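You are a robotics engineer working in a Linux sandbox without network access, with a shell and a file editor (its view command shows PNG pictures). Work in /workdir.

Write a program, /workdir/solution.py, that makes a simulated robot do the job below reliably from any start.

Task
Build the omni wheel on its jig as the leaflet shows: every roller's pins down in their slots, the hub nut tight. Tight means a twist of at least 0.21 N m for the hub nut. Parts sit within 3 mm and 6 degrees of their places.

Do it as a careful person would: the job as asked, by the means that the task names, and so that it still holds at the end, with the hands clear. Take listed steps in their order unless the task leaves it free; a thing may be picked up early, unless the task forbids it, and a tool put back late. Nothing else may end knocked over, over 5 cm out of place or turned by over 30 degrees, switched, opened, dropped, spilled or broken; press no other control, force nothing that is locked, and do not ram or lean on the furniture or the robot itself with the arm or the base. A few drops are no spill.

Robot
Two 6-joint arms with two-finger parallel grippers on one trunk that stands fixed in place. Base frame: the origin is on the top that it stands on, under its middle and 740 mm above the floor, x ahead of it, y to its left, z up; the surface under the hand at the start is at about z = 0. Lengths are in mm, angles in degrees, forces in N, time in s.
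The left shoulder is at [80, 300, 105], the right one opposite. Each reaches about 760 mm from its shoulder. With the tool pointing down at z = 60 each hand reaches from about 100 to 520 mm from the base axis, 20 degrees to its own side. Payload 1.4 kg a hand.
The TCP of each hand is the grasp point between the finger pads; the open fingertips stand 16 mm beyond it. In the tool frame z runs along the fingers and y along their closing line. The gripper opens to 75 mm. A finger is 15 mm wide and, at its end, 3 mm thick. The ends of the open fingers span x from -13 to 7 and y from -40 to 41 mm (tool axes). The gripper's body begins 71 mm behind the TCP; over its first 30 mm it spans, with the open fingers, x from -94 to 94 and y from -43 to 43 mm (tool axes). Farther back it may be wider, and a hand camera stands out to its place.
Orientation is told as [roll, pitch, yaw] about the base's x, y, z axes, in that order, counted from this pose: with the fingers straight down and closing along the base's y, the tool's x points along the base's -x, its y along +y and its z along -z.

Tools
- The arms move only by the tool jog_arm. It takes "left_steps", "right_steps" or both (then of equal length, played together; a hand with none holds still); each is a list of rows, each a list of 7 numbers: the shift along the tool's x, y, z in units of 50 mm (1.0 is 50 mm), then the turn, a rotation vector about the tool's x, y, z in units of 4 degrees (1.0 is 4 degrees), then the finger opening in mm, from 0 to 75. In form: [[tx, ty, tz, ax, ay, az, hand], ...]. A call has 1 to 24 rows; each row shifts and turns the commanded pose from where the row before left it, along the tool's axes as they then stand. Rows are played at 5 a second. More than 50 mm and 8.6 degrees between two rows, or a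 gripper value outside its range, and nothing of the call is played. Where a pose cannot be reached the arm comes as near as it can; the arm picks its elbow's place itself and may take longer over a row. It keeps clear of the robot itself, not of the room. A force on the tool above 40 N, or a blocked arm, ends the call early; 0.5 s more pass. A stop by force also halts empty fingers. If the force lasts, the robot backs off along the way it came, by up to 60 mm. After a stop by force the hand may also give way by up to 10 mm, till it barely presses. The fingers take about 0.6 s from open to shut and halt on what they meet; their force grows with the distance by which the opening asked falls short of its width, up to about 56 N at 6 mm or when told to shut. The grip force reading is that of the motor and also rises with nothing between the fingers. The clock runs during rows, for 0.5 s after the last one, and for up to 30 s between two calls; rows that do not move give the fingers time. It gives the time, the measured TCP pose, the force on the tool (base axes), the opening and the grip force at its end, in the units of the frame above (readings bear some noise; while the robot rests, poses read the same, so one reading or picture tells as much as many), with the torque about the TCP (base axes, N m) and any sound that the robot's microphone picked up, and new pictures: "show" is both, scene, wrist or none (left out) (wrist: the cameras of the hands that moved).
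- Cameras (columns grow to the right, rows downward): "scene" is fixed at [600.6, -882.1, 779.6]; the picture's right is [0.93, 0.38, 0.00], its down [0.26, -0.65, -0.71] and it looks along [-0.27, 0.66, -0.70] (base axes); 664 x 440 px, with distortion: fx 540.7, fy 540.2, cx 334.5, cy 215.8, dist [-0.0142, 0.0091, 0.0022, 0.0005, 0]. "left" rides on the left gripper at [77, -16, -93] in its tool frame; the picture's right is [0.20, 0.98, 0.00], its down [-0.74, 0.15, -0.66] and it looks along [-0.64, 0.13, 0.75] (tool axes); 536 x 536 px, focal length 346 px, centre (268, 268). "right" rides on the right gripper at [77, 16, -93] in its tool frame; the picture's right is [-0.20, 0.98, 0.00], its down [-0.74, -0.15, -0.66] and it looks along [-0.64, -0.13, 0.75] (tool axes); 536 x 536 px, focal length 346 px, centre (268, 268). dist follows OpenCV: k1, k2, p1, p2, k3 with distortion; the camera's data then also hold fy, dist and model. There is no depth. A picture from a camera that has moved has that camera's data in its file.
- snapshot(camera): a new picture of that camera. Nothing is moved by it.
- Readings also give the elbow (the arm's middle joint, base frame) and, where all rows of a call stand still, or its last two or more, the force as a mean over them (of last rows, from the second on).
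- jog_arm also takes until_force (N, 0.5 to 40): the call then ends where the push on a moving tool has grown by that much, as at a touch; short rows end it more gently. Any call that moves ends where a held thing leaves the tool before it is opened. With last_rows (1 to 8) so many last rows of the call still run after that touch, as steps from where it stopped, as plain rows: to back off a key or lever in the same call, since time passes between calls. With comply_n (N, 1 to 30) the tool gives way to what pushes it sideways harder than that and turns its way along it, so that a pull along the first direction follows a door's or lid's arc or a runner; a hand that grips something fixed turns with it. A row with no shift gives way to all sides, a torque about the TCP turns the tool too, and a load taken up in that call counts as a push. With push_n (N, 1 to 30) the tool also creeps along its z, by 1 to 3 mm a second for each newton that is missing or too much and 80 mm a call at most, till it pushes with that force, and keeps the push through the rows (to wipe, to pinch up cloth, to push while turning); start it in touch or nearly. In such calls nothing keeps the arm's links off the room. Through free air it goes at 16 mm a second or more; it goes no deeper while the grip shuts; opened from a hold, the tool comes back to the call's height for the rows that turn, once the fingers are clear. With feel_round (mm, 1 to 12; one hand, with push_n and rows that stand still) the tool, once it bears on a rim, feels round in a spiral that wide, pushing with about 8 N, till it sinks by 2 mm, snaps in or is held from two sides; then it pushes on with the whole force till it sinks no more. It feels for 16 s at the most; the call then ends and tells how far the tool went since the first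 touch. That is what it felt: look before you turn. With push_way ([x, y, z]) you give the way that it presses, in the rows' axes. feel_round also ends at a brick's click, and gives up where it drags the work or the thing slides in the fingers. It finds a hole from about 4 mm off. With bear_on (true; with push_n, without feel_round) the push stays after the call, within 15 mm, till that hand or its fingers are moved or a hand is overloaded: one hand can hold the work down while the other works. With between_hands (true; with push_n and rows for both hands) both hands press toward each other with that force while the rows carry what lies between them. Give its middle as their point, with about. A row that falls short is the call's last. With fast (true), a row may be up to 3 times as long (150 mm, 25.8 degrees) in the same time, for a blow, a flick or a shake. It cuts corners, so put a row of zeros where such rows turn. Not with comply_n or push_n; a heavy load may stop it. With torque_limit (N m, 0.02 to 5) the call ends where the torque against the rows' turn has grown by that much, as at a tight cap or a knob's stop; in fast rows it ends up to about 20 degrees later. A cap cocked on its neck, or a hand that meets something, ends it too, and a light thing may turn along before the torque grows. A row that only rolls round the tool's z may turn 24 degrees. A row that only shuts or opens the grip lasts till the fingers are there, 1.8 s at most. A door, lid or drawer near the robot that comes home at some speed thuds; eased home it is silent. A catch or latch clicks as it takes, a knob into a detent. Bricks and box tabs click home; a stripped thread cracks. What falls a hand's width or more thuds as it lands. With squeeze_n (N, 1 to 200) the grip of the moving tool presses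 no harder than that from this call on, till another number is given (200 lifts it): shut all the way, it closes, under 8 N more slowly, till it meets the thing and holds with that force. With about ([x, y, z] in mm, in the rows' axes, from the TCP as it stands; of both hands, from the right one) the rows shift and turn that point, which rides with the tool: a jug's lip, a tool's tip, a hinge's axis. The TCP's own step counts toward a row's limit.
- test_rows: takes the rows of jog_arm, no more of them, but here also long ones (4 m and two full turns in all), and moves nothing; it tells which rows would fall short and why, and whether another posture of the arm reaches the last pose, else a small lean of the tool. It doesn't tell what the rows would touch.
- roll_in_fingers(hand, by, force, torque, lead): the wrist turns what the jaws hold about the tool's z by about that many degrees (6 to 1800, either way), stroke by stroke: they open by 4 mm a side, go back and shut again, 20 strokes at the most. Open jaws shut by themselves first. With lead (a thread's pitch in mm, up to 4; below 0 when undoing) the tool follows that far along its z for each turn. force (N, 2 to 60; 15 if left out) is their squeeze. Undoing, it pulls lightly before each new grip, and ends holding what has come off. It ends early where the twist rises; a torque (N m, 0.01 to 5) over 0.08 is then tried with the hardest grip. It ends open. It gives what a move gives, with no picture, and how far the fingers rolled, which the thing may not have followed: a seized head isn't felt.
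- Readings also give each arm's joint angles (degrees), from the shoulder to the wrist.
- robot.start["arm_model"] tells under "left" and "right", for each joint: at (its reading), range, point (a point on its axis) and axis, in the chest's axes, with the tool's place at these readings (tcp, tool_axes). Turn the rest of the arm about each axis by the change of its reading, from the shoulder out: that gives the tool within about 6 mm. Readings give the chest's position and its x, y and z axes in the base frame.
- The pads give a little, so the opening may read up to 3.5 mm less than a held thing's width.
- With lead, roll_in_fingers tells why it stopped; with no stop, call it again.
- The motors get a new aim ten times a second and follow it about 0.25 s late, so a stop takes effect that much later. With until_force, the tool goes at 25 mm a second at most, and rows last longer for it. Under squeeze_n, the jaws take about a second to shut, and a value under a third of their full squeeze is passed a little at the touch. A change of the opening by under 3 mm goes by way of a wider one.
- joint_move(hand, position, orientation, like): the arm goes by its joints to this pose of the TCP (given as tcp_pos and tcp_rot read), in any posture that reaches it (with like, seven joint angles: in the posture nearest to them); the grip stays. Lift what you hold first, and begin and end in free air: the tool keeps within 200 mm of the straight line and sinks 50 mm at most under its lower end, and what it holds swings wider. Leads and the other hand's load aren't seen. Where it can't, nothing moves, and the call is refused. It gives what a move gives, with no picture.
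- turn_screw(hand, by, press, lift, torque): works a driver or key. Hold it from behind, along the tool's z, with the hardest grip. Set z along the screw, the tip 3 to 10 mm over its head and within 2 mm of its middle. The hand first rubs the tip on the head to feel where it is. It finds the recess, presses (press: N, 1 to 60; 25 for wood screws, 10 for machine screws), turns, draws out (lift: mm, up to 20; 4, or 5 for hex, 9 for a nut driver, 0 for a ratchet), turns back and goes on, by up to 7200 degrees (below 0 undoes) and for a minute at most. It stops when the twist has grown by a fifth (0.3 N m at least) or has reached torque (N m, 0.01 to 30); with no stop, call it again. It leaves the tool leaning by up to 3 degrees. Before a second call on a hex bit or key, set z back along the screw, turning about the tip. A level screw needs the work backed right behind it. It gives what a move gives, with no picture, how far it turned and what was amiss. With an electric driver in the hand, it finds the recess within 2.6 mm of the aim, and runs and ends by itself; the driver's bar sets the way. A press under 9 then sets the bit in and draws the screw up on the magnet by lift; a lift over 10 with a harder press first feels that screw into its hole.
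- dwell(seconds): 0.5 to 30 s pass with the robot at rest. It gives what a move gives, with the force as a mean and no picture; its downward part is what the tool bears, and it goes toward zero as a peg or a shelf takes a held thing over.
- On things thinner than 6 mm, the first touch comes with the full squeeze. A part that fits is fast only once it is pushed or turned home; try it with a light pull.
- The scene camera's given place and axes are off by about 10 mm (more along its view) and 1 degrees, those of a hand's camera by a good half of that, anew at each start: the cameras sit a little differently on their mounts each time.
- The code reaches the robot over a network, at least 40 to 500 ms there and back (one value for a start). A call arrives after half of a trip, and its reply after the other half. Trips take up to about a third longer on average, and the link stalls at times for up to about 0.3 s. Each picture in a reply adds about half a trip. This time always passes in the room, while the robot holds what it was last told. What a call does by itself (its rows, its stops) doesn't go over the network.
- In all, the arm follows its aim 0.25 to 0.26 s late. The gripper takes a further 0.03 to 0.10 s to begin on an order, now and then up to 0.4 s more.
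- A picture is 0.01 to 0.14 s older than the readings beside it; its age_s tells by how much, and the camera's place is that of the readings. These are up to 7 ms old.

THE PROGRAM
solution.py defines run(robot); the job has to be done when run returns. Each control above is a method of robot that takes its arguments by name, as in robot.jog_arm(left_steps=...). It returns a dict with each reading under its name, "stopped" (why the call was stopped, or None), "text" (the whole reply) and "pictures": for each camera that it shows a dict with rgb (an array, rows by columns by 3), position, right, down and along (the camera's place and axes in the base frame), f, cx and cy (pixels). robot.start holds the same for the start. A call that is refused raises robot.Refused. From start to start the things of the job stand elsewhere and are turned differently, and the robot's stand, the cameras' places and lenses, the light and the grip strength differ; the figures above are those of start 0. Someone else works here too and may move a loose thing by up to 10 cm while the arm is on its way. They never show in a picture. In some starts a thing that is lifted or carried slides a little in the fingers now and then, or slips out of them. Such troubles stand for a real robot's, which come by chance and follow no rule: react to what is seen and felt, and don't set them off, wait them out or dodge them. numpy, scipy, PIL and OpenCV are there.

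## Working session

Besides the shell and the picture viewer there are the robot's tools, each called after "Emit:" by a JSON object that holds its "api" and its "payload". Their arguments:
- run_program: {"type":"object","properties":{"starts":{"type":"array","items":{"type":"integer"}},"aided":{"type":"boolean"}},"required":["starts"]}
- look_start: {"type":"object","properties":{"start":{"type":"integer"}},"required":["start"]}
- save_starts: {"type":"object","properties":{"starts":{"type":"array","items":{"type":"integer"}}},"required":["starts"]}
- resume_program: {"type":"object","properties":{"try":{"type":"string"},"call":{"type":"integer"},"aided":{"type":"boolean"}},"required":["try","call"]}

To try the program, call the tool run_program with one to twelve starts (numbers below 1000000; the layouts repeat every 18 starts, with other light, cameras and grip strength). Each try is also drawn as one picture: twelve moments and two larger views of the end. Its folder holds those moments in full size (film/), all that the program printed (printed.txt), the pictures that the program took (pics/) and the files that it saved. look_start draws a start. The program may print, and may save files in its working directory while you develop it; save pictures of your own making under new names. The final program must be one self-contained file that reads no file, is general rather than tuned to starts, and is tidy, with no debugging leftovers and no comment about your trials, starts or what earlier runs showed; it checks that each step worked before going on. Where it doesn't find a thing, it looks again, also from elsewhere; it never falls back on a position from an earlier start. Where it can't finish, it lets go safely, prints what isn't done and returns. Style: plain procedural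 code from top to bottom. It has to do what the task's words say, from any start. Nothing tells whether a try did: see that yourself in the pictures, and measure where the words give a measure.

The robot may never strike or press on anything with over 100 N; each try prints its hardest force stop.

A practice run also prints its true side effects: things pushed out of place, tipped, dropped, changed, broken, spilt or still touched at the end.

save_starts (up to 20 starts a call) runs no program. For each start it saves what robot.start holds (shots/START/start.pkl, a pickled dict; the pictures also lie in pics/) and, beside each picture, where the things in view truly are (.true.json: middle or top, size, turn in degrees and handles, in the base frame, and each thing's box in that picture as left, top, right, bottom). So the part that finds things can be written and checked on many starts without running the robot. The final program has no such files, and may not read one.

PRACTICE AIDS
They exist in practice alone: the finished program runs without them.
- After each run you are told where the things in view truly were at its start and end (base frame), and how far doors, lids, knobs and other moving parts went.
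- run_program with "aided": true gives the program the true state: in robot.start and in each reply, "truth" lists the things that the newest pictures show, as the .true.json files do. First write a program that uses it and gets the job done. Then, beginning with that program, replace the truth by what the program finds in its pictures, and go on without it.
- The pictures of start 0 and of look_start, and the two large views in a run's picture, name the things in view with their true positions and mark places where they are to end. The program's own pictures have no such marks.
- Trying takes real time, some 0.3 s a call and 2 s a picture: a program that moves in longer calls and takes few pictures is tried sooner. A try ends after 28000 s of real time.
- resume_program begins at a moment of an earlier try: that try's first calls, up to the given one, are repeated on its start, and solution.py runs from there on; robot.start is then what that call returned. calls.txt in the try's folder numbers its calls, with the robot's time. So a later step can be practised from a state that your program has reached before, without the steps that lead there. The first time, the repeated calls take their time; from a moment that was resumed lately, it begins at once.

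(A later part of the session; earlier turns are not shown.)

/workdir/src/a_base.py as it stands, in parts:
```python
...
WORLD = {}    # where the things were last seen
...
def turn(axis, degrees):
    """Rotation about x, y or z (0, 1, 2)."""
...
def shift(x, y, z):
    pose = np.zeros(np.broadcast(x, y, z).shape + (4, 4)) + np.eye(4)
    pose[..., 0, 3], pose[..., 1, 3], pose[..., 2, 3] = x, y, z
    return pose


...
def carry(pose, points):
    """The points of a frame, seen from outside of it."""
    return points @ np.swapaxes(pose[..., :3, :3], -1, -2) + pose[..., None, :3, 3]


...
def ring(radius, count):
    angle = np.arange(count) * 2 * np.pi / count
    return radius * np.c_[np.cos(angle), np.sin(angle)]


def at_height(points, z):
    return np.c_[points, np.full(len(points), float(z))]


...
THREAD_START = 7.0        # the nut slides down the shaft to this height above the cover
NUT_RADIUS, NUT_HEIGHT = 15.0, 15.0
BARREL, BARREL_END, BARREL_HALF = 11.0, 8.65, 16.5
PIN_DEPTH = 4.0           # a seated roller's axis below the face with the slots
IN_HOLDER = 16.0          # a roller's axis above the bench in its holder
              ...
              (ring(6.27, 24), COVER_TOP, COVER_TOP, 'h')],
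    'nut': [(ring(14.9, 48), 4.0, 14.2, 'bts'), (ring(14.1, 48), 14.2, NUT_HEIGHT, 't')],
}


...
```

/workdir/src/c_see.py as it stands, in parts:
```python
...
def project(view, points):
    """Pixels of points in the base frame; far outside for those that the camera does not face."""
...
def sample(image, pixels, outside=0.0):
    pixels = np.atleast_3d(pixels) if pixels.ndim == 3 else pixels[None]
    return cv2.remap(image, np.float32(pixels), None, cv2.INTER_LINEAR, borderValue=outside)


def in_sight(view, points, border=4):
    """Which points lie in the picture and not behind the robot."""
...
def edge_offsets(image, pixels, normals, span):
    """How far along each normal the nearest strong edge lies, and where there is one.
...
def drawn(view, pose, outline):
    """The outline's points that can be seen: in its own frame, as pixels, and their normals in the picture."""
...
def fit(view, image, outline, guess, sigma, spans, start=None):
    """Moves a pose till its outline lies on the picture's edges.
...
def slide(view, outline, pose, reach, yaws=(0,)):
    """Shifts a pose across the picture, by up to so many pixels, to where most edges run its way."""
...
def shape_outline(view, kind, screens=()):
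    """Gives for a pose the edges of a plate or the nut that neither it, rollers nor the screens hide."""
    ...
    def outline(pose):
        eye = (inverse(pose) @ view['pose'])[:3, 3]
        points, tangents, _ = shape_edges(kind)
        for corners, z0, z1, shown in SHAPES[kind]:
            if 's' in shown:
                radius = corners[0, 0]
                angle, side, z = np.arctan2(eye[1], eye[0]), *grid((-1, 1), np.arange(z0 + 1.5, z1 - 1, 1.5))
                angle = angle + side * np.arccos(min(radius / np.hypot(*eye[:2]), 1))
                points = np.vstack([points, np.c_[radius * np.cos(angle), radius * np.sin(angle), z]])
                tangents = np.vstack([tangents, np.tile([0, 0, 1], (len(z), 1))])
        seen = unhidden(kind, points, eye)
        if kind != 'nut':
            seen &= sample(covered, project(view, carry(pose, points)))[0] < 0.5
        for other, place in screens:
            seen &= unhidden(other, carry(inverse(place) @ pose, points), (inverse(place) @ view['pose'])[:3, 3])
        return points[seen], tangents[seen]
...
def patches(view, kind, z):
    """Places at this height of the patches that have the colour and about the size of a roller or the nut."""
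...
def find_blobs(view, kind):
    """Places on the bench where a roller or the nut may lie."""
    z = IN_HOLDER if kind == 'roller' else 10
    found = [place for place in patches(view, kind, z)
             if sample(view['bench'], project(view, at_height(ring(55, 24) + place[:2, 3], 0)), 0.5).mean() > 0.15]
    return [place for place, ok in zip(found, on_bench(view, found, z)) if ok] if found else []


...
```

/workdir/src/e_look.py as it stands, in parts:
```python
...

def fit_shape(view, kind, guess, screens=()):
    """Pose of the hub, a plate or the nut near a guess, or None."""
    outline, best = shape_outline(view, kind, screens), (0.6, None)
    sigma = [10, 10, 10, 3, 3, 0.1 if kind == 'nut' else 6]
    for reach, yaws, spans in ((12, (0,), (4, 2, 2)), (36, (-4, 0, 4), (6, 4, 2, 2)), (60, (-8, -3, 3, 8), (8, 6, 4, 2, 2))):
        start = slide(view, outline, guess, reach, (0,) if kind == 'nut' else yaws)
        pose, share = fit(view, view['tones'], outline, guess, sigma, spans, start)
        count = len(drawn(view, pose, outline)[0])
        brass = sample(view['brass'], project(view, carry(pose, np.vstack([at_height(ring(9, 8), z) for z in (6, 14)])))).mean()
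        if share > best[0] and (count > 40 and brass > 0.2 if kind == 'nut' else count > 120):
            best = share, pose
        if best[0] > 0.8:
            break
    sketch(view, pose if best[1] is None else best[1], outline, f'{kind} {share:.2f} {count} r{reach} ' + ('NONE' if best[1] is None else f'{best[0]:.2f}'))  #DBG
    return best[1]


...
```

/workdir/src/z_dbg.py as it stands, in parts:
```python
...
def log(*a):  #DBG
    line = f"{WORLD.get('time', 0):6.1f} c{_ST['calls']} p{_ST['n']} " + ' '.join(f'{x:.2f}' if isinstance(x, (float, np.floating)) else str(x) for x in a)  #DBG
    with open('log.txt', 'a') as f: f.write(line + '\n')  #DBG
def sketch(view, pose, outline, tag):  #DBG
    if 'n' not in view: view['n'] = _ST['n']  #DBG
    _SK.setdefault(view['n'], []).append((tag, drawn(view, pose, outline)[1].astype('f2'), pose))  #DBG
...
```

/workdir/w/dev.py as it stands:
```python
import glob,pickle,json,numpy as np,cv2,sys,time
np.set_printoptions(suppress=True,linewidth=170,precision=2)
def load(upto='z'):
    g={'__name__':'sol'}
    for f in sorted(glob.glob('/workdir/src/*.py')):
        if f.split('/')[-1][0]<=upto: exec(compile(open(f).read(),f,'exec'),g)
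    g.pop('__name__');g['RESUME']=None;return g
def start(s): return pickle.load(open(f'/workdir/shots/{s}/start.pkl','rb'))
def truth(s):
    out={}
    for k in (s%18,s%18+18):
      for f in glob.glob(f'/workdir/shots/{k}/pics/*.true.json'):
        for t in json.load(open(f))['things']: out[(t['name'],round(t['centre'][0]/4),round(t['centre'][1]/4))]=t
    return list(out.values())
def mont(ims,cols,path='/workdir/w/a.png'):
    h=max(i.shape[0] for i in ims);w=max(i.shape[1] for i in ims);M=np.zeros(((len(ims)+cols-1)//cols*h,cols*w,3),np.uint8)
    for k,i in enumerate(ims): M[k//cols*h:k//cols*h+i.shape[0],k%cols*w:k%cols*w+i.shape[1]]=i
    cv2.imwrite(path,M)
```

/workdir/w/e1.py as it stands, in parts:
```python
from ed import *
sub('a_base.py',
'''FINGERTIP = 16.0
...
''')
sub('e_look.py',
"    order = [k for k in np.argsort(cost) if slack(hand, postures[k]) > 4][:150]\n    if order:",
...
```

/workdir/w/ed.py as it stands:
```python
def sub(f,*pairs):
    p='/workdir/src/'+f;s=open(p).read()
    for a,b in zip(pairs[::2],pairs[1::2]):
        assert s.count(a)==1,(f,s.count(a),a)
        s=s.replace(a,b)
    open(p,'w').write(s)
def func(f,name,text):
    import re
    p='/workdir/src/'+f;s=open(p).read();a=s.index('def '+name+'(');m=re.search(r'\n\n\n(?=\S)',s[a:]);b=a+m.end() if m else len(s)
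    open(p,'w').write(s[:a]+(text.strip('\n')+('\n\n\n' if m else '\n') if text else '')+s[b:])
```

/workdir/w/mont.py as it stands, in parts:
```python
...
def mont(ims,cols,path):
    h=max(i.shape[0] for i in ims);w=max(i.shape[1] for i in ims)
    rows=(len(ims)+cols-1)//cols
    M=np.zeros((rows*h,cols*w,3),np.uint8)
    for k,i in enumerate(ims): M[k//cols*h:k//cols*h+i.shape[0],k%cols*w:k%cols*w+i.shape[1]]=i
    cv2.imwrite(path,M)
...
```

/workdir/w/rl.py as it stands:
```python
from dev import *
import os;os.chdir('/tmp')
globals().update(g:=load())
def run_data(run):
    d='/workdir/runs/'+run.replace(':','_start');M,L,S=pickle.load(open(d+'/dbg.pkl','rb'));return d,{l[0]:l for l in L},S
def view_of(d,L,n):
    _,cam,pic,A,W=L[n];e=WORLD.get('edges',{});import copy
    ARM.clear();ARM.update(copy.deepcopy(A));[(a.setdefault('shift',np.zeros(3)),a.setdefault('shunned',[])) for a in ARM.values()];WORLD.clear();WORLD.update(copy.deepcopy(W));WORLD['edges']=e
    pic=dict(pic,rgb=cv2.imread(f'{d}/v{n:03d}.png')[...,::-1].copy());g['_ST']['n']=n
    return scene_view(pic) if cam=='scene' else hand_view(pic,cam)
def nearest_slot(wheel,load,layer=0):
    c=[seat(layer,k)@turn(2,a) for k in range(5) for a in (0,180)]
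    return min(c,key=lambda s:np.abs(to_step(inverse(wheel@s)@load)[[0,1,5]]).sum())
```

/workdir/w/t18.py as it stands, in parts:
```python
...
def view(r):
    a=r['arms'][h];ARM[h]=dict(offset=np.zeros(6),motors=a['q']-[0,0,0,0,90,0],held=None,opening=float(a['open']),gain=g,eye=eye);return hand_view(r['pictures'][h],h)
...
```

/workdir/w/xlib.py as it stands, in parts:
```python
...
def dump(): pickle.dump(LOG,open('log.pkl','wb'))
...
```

```bash
cd /workdir/w; cat ../runs/016_start28/printed.txt | tail -3; awk '$2!="" {print}' ../runs/016_start28/log.txt | sed -n '/c408 p165 held/,$p' | cut -c1-200 | head -70; ls ../runs/016_start28 | tail -5; head -30 ../runs/017_start26/printed.txt | cut -c1-200
```

```text
Not finished: the nut does not get tight. Still to mount: 0 rollers and no plate; the nut is not tight.
 636.9 c408 p165 held 28.20 [ 0.7  0.1 -1.9 -0.5 -1.9  0.0]
 636.9 c408 p165 travel left [-31.0  13.0  85.0  64.0   2.0   7.0] 4
 639.9 c409 p165 STOP stopped in row 9 (left hand): the held thing left the tool; the commanded pose is now the measured one [] 0.00 [ 0.3  0.0 -0.2]
 639.9 c409 p165 PUT ASIDE False
 643.3 c413 p167 travel left [-21.0   8.0  90.0  75.0   1.0 -98.0] 1
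 650.0 c416 p168 IN PLACE nut [-5.0 -8.2 10.6  1.1 -1.5 -0.0]
 650.0 c416 p168 STRAYS nut [array([ -5.2,  -7.2, 110.3,   0.2,  -1.7,   0.0])]
 650.0 c416 p168 IN PLACE nut [-5.0 -8.2 10.6  1.1 -1.5 -0.0]
 650.0 c416 p168 CHECKPOINT nut cpu 59
 650.0 c416 p168 park left [ 70.0 -18.0 110.0  78.0   0.0 -80.0] True
 654.5 c417 p168 travel right [ 79.0  16.0  87.0  77.0   0.0 -15.0] 1
 658.1 c419 p169 PLAN nut 1.62 [370.3 101.4 110.3] 0
 658.1 c419 p169 park right [ 10.0 -18.0 110.0  78.0   0.0   0.0] True
 662.2 c420 p169 travel left [ -27.0   18.0   73.0   88.0   -1.0 -109.0] 1
 666.4 c422 p170 take nut [ -2.0   4.9 -43.8   1.4  -0.7   0.1] at [373.4  96.6 110.1] [0.1 0.0 1.0]
 668.9 c424 p171 take nut [ -1.0   0.2 -12.8  -0.3  -0.5  -0.0] at [373.9  94.8 104.8] [0.0 0.0 1.0]
 672.6 c426 p171 take settled [ 0.5 -0.5  0.2  0.1 -0.3  0.1] [ -26.8   18.9   82.6   78.3   -0.2 -109.1]
 675.4 c427 p171 take: not held 0.00
 678.8 c429 p171 CHECKPOINT nut cpu 60
 678.8 c429 p171 travel left [ -26.0    9.0   94.0   69.0    1.0 -101.0] 1
 680.9 c431 p172 park left [ 70.0 -18.0 110.0  78.0   0.0 -80.0] True
 685.2 c433 p173 travel right [ 84.0   4.0 103.0  81.0  -0.0   0.0] 1
 688.9 c435 p174 PLAN nut 2.08 [  76.5 -105.8   -3.2] 0
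 688.9 c435 p174 park right [ 10.0 -18.0 110.0  78.0   0.0   0.0] True
 692.8 c436 p174 park right [ 50.0 -28.0  90.0  68.0   0.0 -80.0] True
 697.6 c437 p174 travel left [-93.0  37.0  68.0  75.0  -0.0  51.0] 4
 710.2 c441 p175 take nut [  5.4 -11.4 -46.7   0.3  -0.0  -0.0] at [  77.8 -118.1    2.0] [-0.0 -0.0  1.0]
 712.7 c443 p176 take nut [ 0.0  0.3 -9.0  0.0 -0.1  0.0] at [  77.2 -118.6    1.6] [-0.0 -0.0  1.0]
 714.0 c444 p176 STOP None ['left hand out of reach, approached as far as the arm can'] 45.90 [-0.3  0.7  0.0]
 714.8 c445 p176 STOP None ['left hand out of reach, approached as far as the arm can'] 45.90 [0.7 1.1 0.4]
 715.6 c446 p176 STOP None ['left hand out of reach, approached as far as the arm can'] 45.90 [0.2 1.0 0.0]
 716.4 c447 p176 STOP None ['left hand out of reach, approached as far as the arm can'] 45.90 [ 0.5  0.8 -0.3]
 716.4 c447 p176 take settled [-0.5 -1.5  8.8 -0.3  0.1 -0.1] [-92.5  41.6  69.5  68.6   0.1  51.6]
 719.8 c450 p177 held 29.00 [-0.7  0.4 -6.4  1.5 -1.8  0.0]
 719.8 c450 p177 travel left [ -24.0   16.0   82.0   81.0    1.0 -106.0] 4
 731.1 c452 p177  line up 22.50 [0.0 0.0 0.0 0.0 0.0 0.0]
 731.1 c453 p178    miss [-1.9  1.2 20.6  0.6 -0.9 -0.0] held [ 2.5  0.1 25.1] wheel [374.1 109.5   1.2  -0.8  -0.3  10.4] [-0.3 -0.4 -0.8] 29.00
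 733.9 c455 p179    miss [ 1.5  0.0 18.6 -0.0 -2.2  0.4] held [ 2.2  0.0 25.5] wheel [373.6 108.8   1.3  -0.7  -0.3  10.3] [ 1.0 -0.6  0.5] 29.00
 736.8 c457 p180    miss [ 1.0  0.5 21.3 -0.6 -1.9  0.2] held [ 2.3  0.0 25.3] wheel [373.6 107.8   1.6  -0.8  -0.3  10.2] [ 0.4  0.5 -0.3] 29.00
 739.7 c459 p181    miss [-0.4 -0.1 21.7 -2.8 -1.1 -0.0] held [ 3.0 -0.2 24.5] wheel [373.0 108.1   1.4  -0.7  -0.3  10.2] [ 0.1 -0.1 -0.9] 29.00
 741.6 c461 p182    miss [-0.5  0.5 19.7  2.2 -1.4  0.0] held [ 2.5  0.1 25.2] wheel [373.1 109.3   1.2  -0.6  -0.2  10.3] [-0.4 -0.2 -0.8] 29.00
 743.5 c463 p183    miss [ 1.7  2.4 19.0  1.2 -0.2  0.1] held [ 2.4  0.1 25.2] wheel [373.6 109.3   1.3  -0.7  -0.2  10.3] [-1.8  1.1 -1.8] 29.00
 746.4 c465 p184    miss [ 0.5  0.0 21.2  0.7  0.1  0.1] held [ 2.3  0.3 25.4] wheel [373.9 108.7   1.5  -0.7  -0.3  10.3] [ 0.3  0.4 -1.3] 29.00
 749.3 c466 p184   sink 14.00 1
 749.3 c467 p185    miss [ 0.4  0.3 12.2  1.9 -0.7  0.1] held [ 2.0  0.2 25.6] wheel [373.8 109.4   1.1  -0.6  -0.3  10.4] [-0.6  0.1 -1.1] 29.00
 752.3 c468 p185   sink 7.00 1
 752.3 c469 p186    miss [-0.4 -0.1  6.2  2.9 -0.8  0.2] held [ 2.2  0.3 25.3] wheel [373.3 108.9   1.3  -0.7  -0.2  10.3] [-0.2 -0.3 -0.1] 29.00
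 755.8 c472 p187 IN PLACE nut [ 0.0 -0.7 -1.9  2.4 -0.5  0.0]
 755.8 c472 p187 IN PLACE nut [ 0.0 -0.7 -1.9  2.4 -0.5  0.0]
 755.8 c472 p187 STRAYS nut []
 755.8 c472 p187 IN PLACE nut [ 0.0 -0.7 -1.9  2.4 -0.5  0.0]
 755.8 c472 p187 CHECKPOINT tighten cpu 65
 755.8 c472 p187 strokes left [   2.1    0.0   19.9   -0.0 -175.0   -0.0] 60.00 192
 755.8 c472 p187 park right [ 20.0 -18.0 110.0  78.0   0.0 -80.0] True
 759.3 c473 p187 travel left [-27.0  21.0  73.0  87.0  -5.0 -97.0] 1
 761.1 c475 p188 nut None [373.3 109.1   1.0  -0.6  -0.2  10.2]
 761.1 c475 p188 IN PLACE nut [-0.5 -1.8 -1.5 -2.3  1.3  0.0]
 766.6 c478 p188 regrip [-0.3  0.1 -1.3  0.3 -0.5  0.2] 28.60
 774.0 c480 p188 turned False -0.00 28.60 [  0.8  -0.4  -0.2  -0.4   0.2 168.2]
 775.4 c482 p189 nut None [373.9 111.7   1.1   0.1  -0.2  10.0]
 775.4 c482 p189 IN PLACE nut [-0.2 -0.8 -4.1 -1.2  1.1  0.0]
 783.1 c485 p190 nut None [373.3 109.6   0.4  -0.5  -0.2  10.3]
 783.1 c485 p190 IN PLACE nut [ 0.4 -0.5 -3.1  1.0 -0.8  0.0]
 786.5 c487 p190 regrip [-0.8 -0.4 -0.3  0.1  0.2  0.0] 29.00
 793.9 c489 p190 turned False -0.03 29.00 [  2.4  -0.4   0.3   0.0   0.8 168.1]
 802.5 c493 p191 nut None [371.9 108.6   0.4  -0.3  -0.1  10.0]
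 802.5 c493 p191 IN PLACE nut [ 0.5 -0.1 -3.0  0.8 -0.7  0.0]
 804.3 c494 p191 regrip [ 0.8 -0.1 -0.6  0.1  0.0  0.2] 28.20
 811.4 c496 p191 turned False -0.03 28.20 [  3.1  -1.3  -0.1  -0.1   0.8 168.2]
 820.2 c500 p192 nut None [372.7 109.6   0.6  -0.5  -0.1  10.3]
v214.png
v215.png
v216.png
v217.png
v218.png
fast 7.8 [  0.1  -0.7   2.2 -12.4  -0.0   0.0] [-7.3  2.1 -6.9] [-0.1 -0.4  0.0]
    [  0.0  -0.6   2.6 -12.6  -0.0   0.0] [-7.1  1.2 -6.9] [-0.1 -0.4  0.0] [-17.0, 44.5, 0.0, 27.7, 73.0, 91.0, 109.0]
    [  0.0  -0.6   2.6 -12.6  -0.0   0.0] [-6.0  1.7 -6.2] [-0.1 -0.4 -0.1] [-17.0, 44.5, 0.0, 27.7, 73.0, 91.0, 109.0]
    [  0.0  -0.6   2.6 -12.6  -0.0   0.0] [-6.9  1.4 -5.8] [-0.1 -0.4  0.0] [-17.0, 44.5, 0.0, 27.7, 73.0, 91.0, 109.0]
  step 1.5 [ 16.3  16.7  61.7  80.1   1.0 -30.2] [ 0.3 -0.3  0.1 -0.1 -0.3 -0.4]
  step 1.6 [ 9.7 22.3 54.4 81.2  1.0 -2.3] [ 0.2 -0.8  0.9 -0.6 -0.4 -0.5]
  step 1.9 [ 3.0 28.0 47.1 82.2  1.0 25.5] [ 0.4 -0.4 -0.0 -0.3 -0.2 -0.2]
  step 1.6 [-3.7 33.7 39.8 83.3  1.0 53.3] [ 0.5 -0.7  0.5 -3.2 -0.0 -0.3]
  step 1.5 [-10.3  39.3  32.5  84.4   1.0  81.2] [ 0.2 -0.6  0.4 -6.7 -0.1 -0.5]
  step 1.6 [-17.0  45.0  25.2  85.5   1.0 109.0] [  0.4  -0.5  -0.1 -12.8  -0.1  -0.2]
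fast 6.5 [ 0.0  0.4 -0.5 -6.8 -0.1 -0.1] [1.4 0.7 0.2] [ 0.1 -0.2 -0.1]
    [ 0.1  0.4 -0.5 -6.8 -0.1 -0.0] [ 1.3  0.8 -0.7] [ 0.1 -0.2  0.0] [11.1, 42.4, 0.0, 34.5, 78.2, 88.9, -82.0]
    [ 0.1  0.5 -0.6 -6.7 -0.1 -0.0] [ 0.3  0.5 -0.4] [ 0.0 -0.2 -0.0] [11.1, 42.4, 0.0, 34.5, 78.2, 88.9, -82.0]
    [ 0.1  0.5 -0.6 -6.7 -0.1 -0.0] [-0.1  0.6  0.1] [ 0.1 -0.2  0.0] [11.1, 42.4, 0.0, 34.5, 78.2, 88.9, -82.0]
  step 1.4 [17.7  7.0 84.2 69.2 -2.7 63.0] [ 0.3 -0.6  0.7 -0.1 -0.3  0.4]
  step 1.3 [16.3 14.0 74.3 72.3 -2.3 34.0] [ 0.3 -0.8  1.0 -0.5 -0.3  0.3]
  step 1.4 [15.0 21.0 64.5 75.5 -2.0  5.0] [ 0.4 -0.7  0.7 -0.3 -0.2  0.5]
  step 1.4 [ 13.7  28.0  54.7  78.7  -1.7 -24.0] [ 0.4 -0.5  0.6 -0.1 -0.3  0.5]
  step 1.3 [ 12.3  35.0  44.8  81.8  -1.3 -53.0] [ 0.5 -1.2  1.8 -0.9 -0.3  0.6]
  step 1.4 [ 11.0  42.0  35.0  85.0  -1.0 -82.0] [ 0.5 -1.4  2.1 -6.3 -0.3  0.7]
fast 2.6 [ 0.0 -1.0  2.5 -5.5  0.3 -0.1] [-2.5  2.0 -1.6] [-0.1 -0.1  0.0]
    [ 0.0 -1.0  2.9 -5.6  0.2 -0.0] [-1.7  1.0 -1.7] [-0.0 -0.1  0.0] [-32.0, 44.0, 0.0, 27.8, 75.4, 88.2, 104.0]
    [ 0.0 -1.0  2.3 -5.6  0.2 -0.0] [-2.2  1.7 -1.7] [-0.1 -0.2  0.0] [-32.0, 44.0, 0.0, 27.3, 75.4, 88.2, 104.0]
    [ 0.0 -1.0  2.3 -5.6  0.2 -0.0] [-1.1  1.6 -0.4] [-0.1 -0.1  0.0] [-32.0, 44.0, 0.0, 27.3, 75.4, 88.2, 104.0]
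  step 0.7 [-27.0  15.8  65.0  73.5  -2.0 102.3] [ 0.3 -0.9  1.0 -0.5 -0.0 -0.2]
  step 0.8 [-28.0  21.7  57.0  75.0  -2.0 102.7] [ 0.3 -1.1  1.6 -0.8  0.0 -0.4]
  step 0.9 [-29.0  27.5  49.0  76.5  -2.0 103.0] [ 0.3 -1.1  1.3 -0.7  0.1 -0.2]
  step 0.8 [-30.0  33.3  41.0  78.0  -2.0 103.3] [ 0.3 -1.4  2.9 -1.9  0.1 -0.3]
  step 0.8 [-31.0  39.2  33.0  79.5  -2.0 103.7] [ 0.1 -1.4  2.2 -1.5  0.0 -0.6]
  step 0.8 [-32.0  45.0  25.0  81.0  -2.0 104.0] [ 0.3 -2.8  5.3 -4.1  0.1 -0.4]
```

```bash
cd /workdir/w; cat > z1.py <<'E'
from rl import *
ims=[]
for run,ns in (('016:28',[173,174,175,176,177,186]),('022:74',[156,158,159,160]),('022:72',None)):
    d,L,S=run_data(run)
    if ns is None: ns=[n for n in S if any(t[0].startswith('nut') and 'NONE' not in t[0] for t in S[n])][:2]
    for n in ns:
        sk=[t for t in S.get(n,[]) if t[0].startswith('nut') and len(t[1])]
        if not sk: continue
        px=sk[-1][1].astype('f');c=px.mean(0);r=max(np.ptp(px,axis=0).max()*0.85,20)
        im=cv2.imread(f'{d}/v{n:03d}.png');im=np.uint8(255*(im/255.)**.65)
        M=np.float32([[200/r,0,200-c[0]*200/r],[0,200/r,200-c[1]*200/r]])
        im=cv2.warpAffine(im,M,(400,400),flags=cv2.INTER_CUBIC)
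        cv2.putText(im,f'{run} {n} {sk[-1][0]}',(3,14),0,.45,(0,255,255),1);ims.append(im)
mont(ims,4)
E
python3 z1.py
```

```text
(no output)
```

View /workdir/w/a.png

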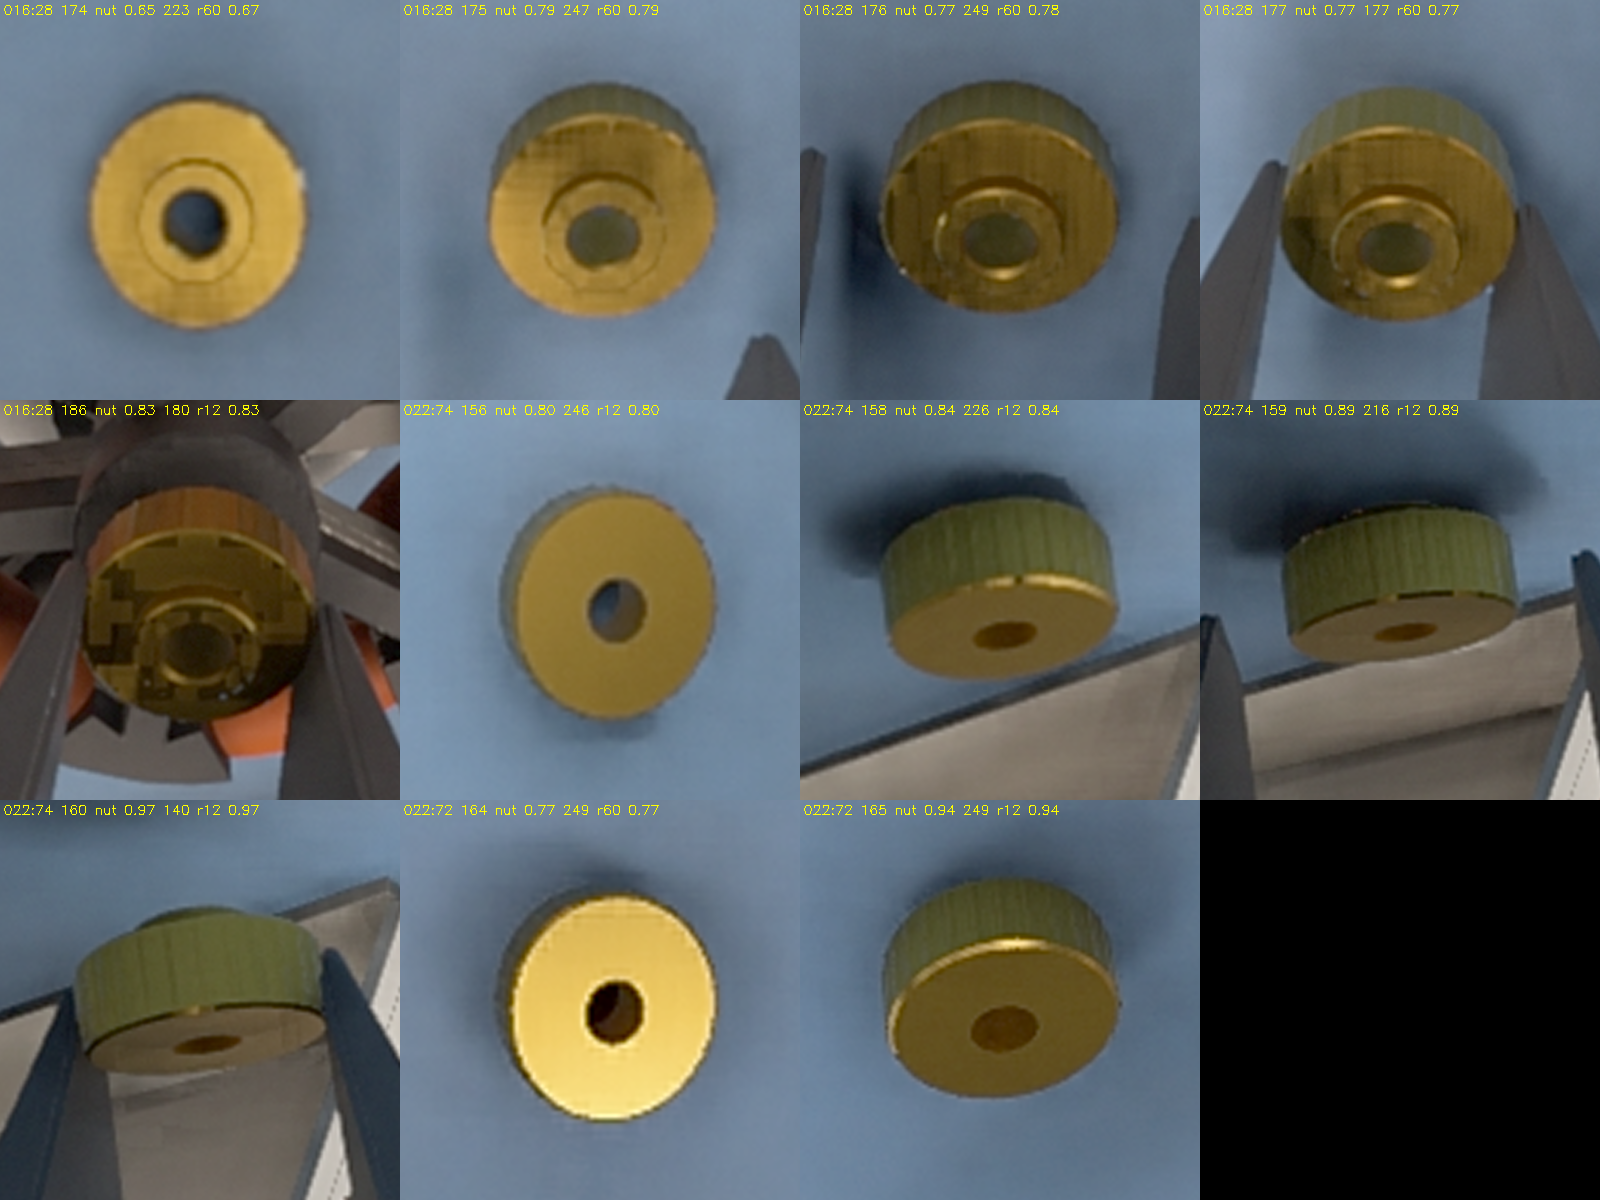

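```bash
cd /workdir/w; cp -r ../src src_bak_1230; cat > z2.py <<'E'
from rl import *
d,L,S=run_data('022:74')
ims=[]
for n in range(166,198):
    v=view_of(d,L,n)
    P=np.array([[-5,-58,15.]])
    px=project(v,P)[0]
    if (px>0).all() and (px<v['size']).all():
        im=cv2.imread(f'{d}/v{n:03d}.png');im=np.uint8(255*(im/255.)**.65)
        cv2.circle(im,tuple(np.int32(px).tolist()),40,(0,255,0),1)
        cv2.putText(im,f'{n} '+'|'.join(t[0] for t in S.get(n,[])),(3,14),0,.45,(0,255,255),1);ims.append(im)
        print(n,v['hand'],px,in_sight(v,P),v['pose'][:3,3],[p[:3,3] for p in patches(v,'nut',10)],[p[:3,3] for p in find_blobs(v,'nut')])
mont(ims,3)
E
python3 z2.py
```

```text
166 None [496.2 256.4] [False] [  61.7  430.4 1419.0] [array([610.1, -44.6,  10.0]), array([612.6,   4.2,  10.0]), array([540.7, -75.4,  10.0]), array([ 447.0, -130.4,   10.0])] []
171 None [496.2 256.4] [False] [  61.7  430.4 1419.0] [array([610.2, -44.8,  10.0]), array([612.4,   4.3,  10.0]), array([540.7, -75.1,  10.0]), array([ 446.7, -130.5,   10.0])] []
179 right [502.2 397.2] [False] [ 376.2 -149.1  232.1] [array([ -2.6, -48.5,  10.0])] []
183 right [422.2 195.2] [ True] [ 125.9 -160.7  236.2] [array([ 15.8, -46.9,  10.0])] []
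190 right [ 65.6 150.2] [ True] [-110.0 -174.8  232.1] [array([ 27.1, -45.3,  10.0])] []
192 left [111.6 286.6] [ True] [-134.8  196.5  239.4] [] []
```

View /workdir/w/a.png

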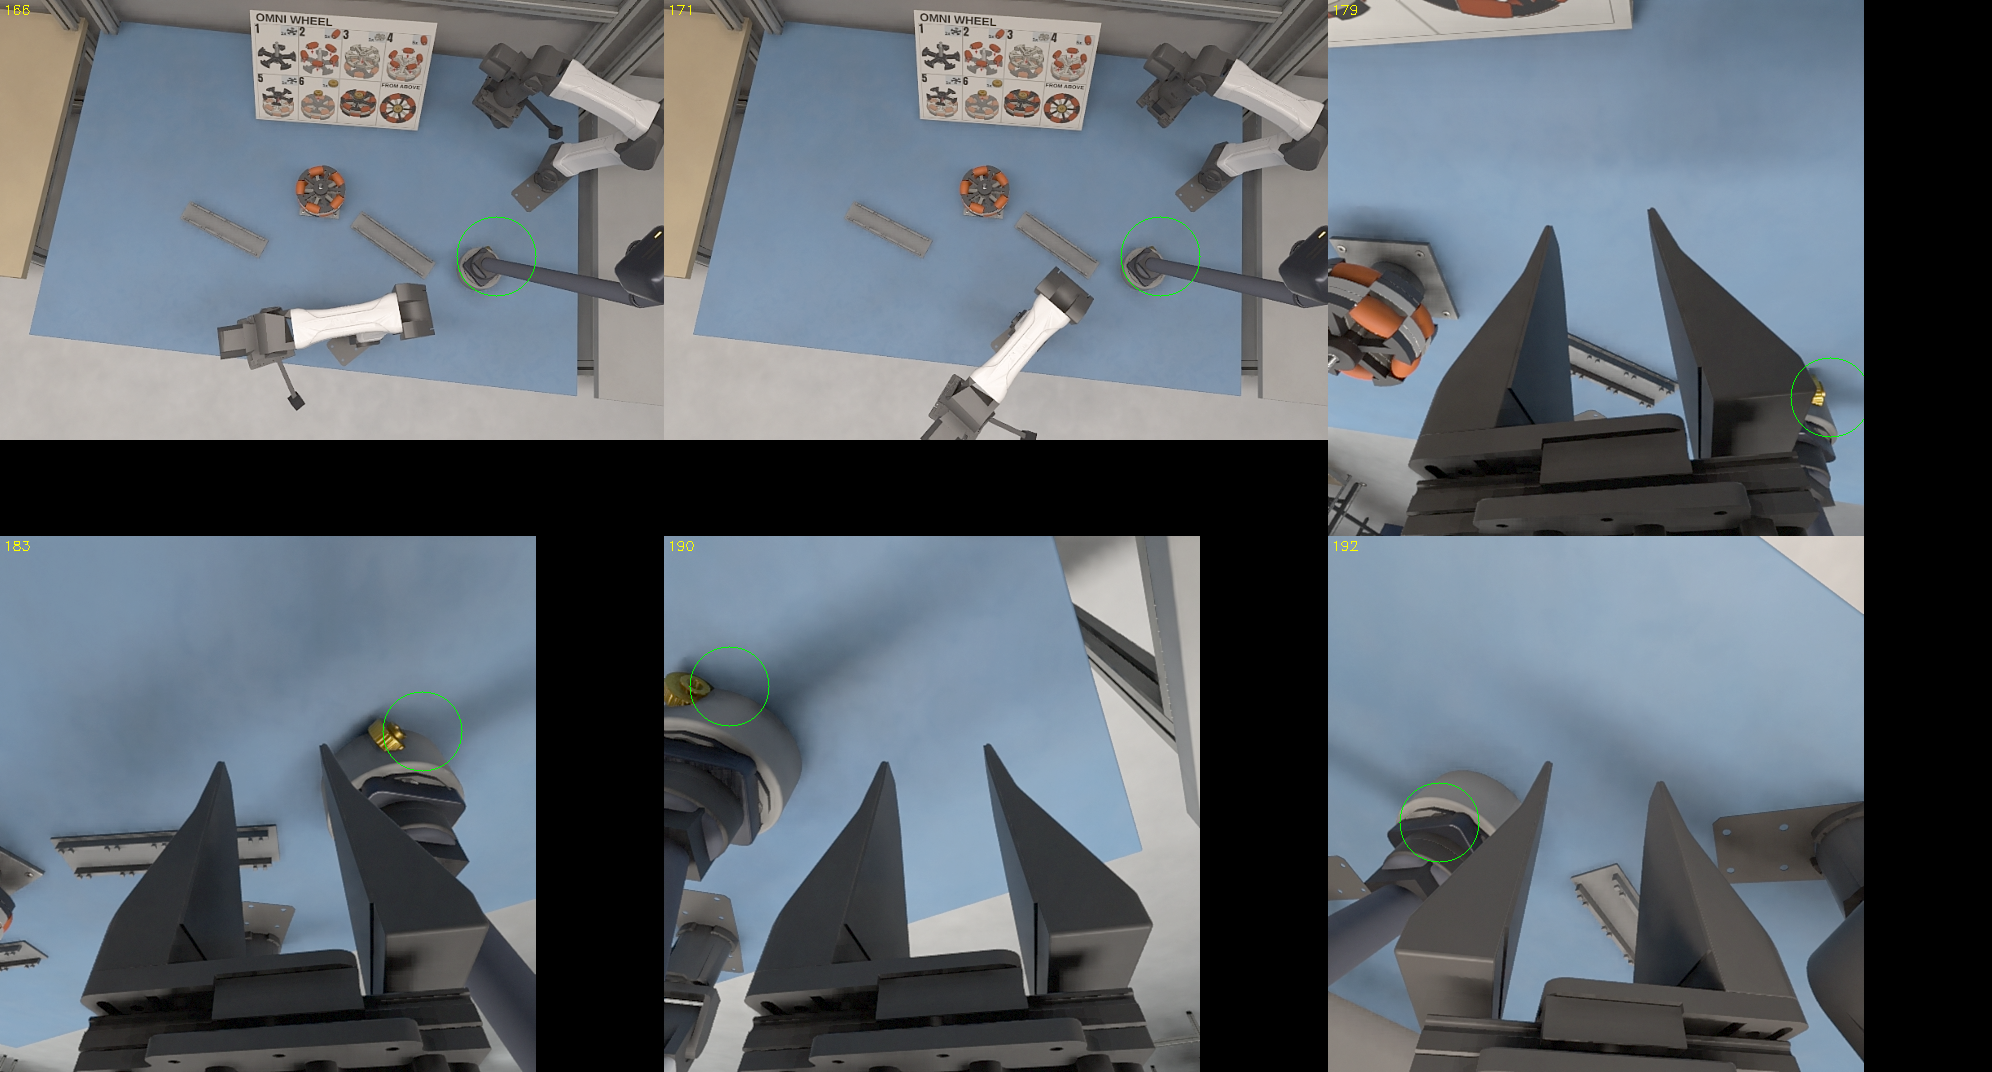

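```bash
cd /workdir/w; cat > e10.py <<'E'
from ed import *
sub('a_base.py',
"NUT_RADIUS, NUT_HEIGHT = 15.0, 15.0\n",
"NUT_RADIUS, NUT_HEIGHT = 15.0, 15.0\nNUT_MIDDLE = 9.3          # of its knurled body, above the end of its collar\n",
"""    'nut': [(ring(14.9, 48), 4.0, 14.2, 'bts'), (ring(14.1, 48), 14.2, NUT_HEIGHT, 't')],
""",
"""    'nut': [(ring(14.9, 48), 4.0, 14.2, 'bts'), (ring(14.1, 48), 14.2, NUT_HEIGHT, 't')],
    'collar': [(ring(7.8, 40), 0, 4.0, 'bt')],
""")
sub('c_see.py',
"        if kind != 'nut':\n            seen &= sample(covered","        if kind not in ('nut', 'collar'):\n            seen &= sample(covered")
func('e_look.py','fit_shape','''
def rate_shape(view, kind, guess, screens=(), tilt=3):
    """How well the hub, a plate or the nut fits near a guess, and its pose; None for that if it does not."""
    outline, best = shape_outline(view, kind, screens), (0.6, None)
    sigma = [10, 10, 10, tilt, tilt, 0.1 if kind == 'nut' else 6]
    for reach, yaws, spans in ((12, (0,), (4, 2, 2)), (36, (-4, 0, 4), (6, 4, 2, 2)), (60, (-8, -3, 3, 8), (8, 6, 4, 2, 2))):
        start = slide(view, outline, guess, reach, (0,) if kind == 'nut' else yaws)
        pose, share = fit(view, view['tones'], outline, guess, sigma, spans, start)
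        count = len(drawn(view, pose, outline)[0])
        brass = sample(view['brass'], project(view, carry(pose, np.vstack([at_height(ring(9, 8), z) for z in (6, 14)])))).mean()
        if share > best[0] and (count > 40 and brass > 0.2 if kind == 'nut' else count > 120):
            best = share, pose
        if best[0] > 0.8:
            break
    sketch(view, pose if best[1] is None else best[1], outline, f'{kind} {share:.2f} {count} r{reach} ' + ('NONE' if best[1] is None else f'{best[0]:.2f}'))  #DBG
    return best


def fit_shape(view, kind, guess, screens=()):
    return rate_shape(view, kind, guess, screens)[1]


def collar_evidence(view, pose):
    """By how many points the edges of the nut's collar that show in this pose outnumber those that fail to."""
    _, pixels, normals = drawn(view, pose, shape_outline(view, 'collar', [('nut', pose)]))
    if not len(pixels):
        return 0
    offsets, found = edge_offsets(view['tones'], pixels, normals, 2)
    return np.sum((found & (np.abs(offsets) < 1.2)) - 0.4)


def either_way_up(view, pose):
    """Of a nut's fit and that of the nut turned over, the one that has the collar on the right side."""
    over = pose @ shift(0, 0, 2 * NUT_MIDDLE) @ turn(0, 180)
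    log('collar', collar_evidence(view, pose), collar_evidence(view, over))  #DBG
    return over if collar_evidence(view, over) > collar_evidence(view, pose) + 4 else pose
''')
E
python3 e10.py; cat > t60.py <<'E'
from rl import *
import sys
g['log']=lambda *a:None
res=[]
for d0 in sorted(glob.glob('/workdir/runs/0[12][0269]_start*')):
    run=d0.split('/')[-1].replace('_start',':')
    if int(run[:3])<16 or not os.path.exists(d0+'/dbg.pkl'): continue
    d,L,S=run_data(run);k=0
    for n in sorted(S):
        sk=[t for t in S[n] if t[0].startswith('nut') and 'NONE' not in t[0]]
        if not sk or n not in L or not os.path.exists(f'{d}/v{n:03d}.png'): continue
        P=sk[-1][2]
        if P[2,3]>60 and run!='016:28': continue
        v=view_of(d,L,n);WORLD['edges']={}
        over=P@shift(0,0,2*NUT_MIDDLE)@turn(0,180)
        res.append((run,n,P[2,3],np.linalg.norm(v['pose'][:3,3]-P[:3,3]),collar_evidence(v,P),collar_evidence(v,over),sk[-1][0]))
pickle.dump(res,open('/workdir/w/collar.pkl','wb'))
up=[r for r in res if not(r[0]=='016:28' and r[1]>=174)]
dn=[r for r in res if (r[0]=='016:28' and r[1]>=174)]
print(len(up),np.percentile([r[5]-r[4] for r in up],[0,5,50,95,99,100]))
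for r in sorted(up,key=lambda r:r[4]-r[5])[:10]: print(r)
print(len(dn),np.array([r[5]-r[4] for r in dn]))
print('shares up',np.percentile([float(r[6].split()[-1]) for r in up],[0,5,25,50]))
E
time python3 t60.py
```

```text
218 [-34.4 -24.4 -19.4  -9.9   0.8   7.4]
('020:55', 149, np.float64(2.141372377848769), np.float64(229.87692143033507), 0, np.float64(7.399999999999999), 'nut 0.81 247 r12 0.81')
('022:87', 156, np.float64(-0.7555247931643383), np.float64(373.0177420374973), 0, np.float64(3.599999999999997), 'nut 0.80 245 r60 0.80')
('020:68', 152, np.float64(1.034314384458169), np.float64(176.71028869879626), 0, np.float64(0.9999999999999983), 'nut 0.88 249 r36 0.88')
('019:51', 161, np.float64(-1.1558038395352634), np.float64(373.010296884221), 0, np.float64(-0.4000000000000017), 'nut 0.72 248 r60 0.76')
('016:33', 186, np.float64(-0.8668433099188873), np.float64(373.40721359400186), 0, np.float64(-2.4000000000000012), 'nut 0.75 245 r60 0.77')
('022:86', 154, np.float64(21.36381434866668), np.float64(143.5690583519516), 0, np.float64(-3.0000000000000004), 'nut 0.87 157 r12 0.87')
('022:77', 180, np.float64(21.27060341963909), np.float64(137.5736874135952), 0, np.float64(-3.4000000000000017), 'nut 0.81 147 r12 0.81')
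('020:68', 154, np.float64(21.864934165312125), np.float64(135.54487755432723), 0, np.float64(-4.000000000000001), 'nut 0.96 156 r12 0.96')
('020:71', 149, np.float64(5.411573286158386), np.float64(160.7112774687354), 0, np.float64(-5.600000000000001), 'nut 0.82 241 r36 0.82')
('020:60', 143, np.float64(-0.012715495313357984), np.float64(147.17134456336598), 0, np.float64(-7.400000000000004), 'nut 0.93 251 r12 0.93')
45 [35.4 33.6 23.0 24.0 20.0 24.0 18.0 20.0 25.0 20.0 17.0 17.0 21.0 27.4 18.6 19.0 22.0 20.0 25.0 19.0 26.0 16.0 23.0 25.0 17.0 19.0 16.0 24.0 18.0 23.0 20.0 26.0 23.0 21.0 23.0 21.0 32.0 26.0 20.0
 23.0 22.0 24.0 26.0 21.0 24.0]
shares up [0.6 0.7 0.8 0.9]
real	0m8.997s
user	0m7.819s
sys	0m0.630s
```

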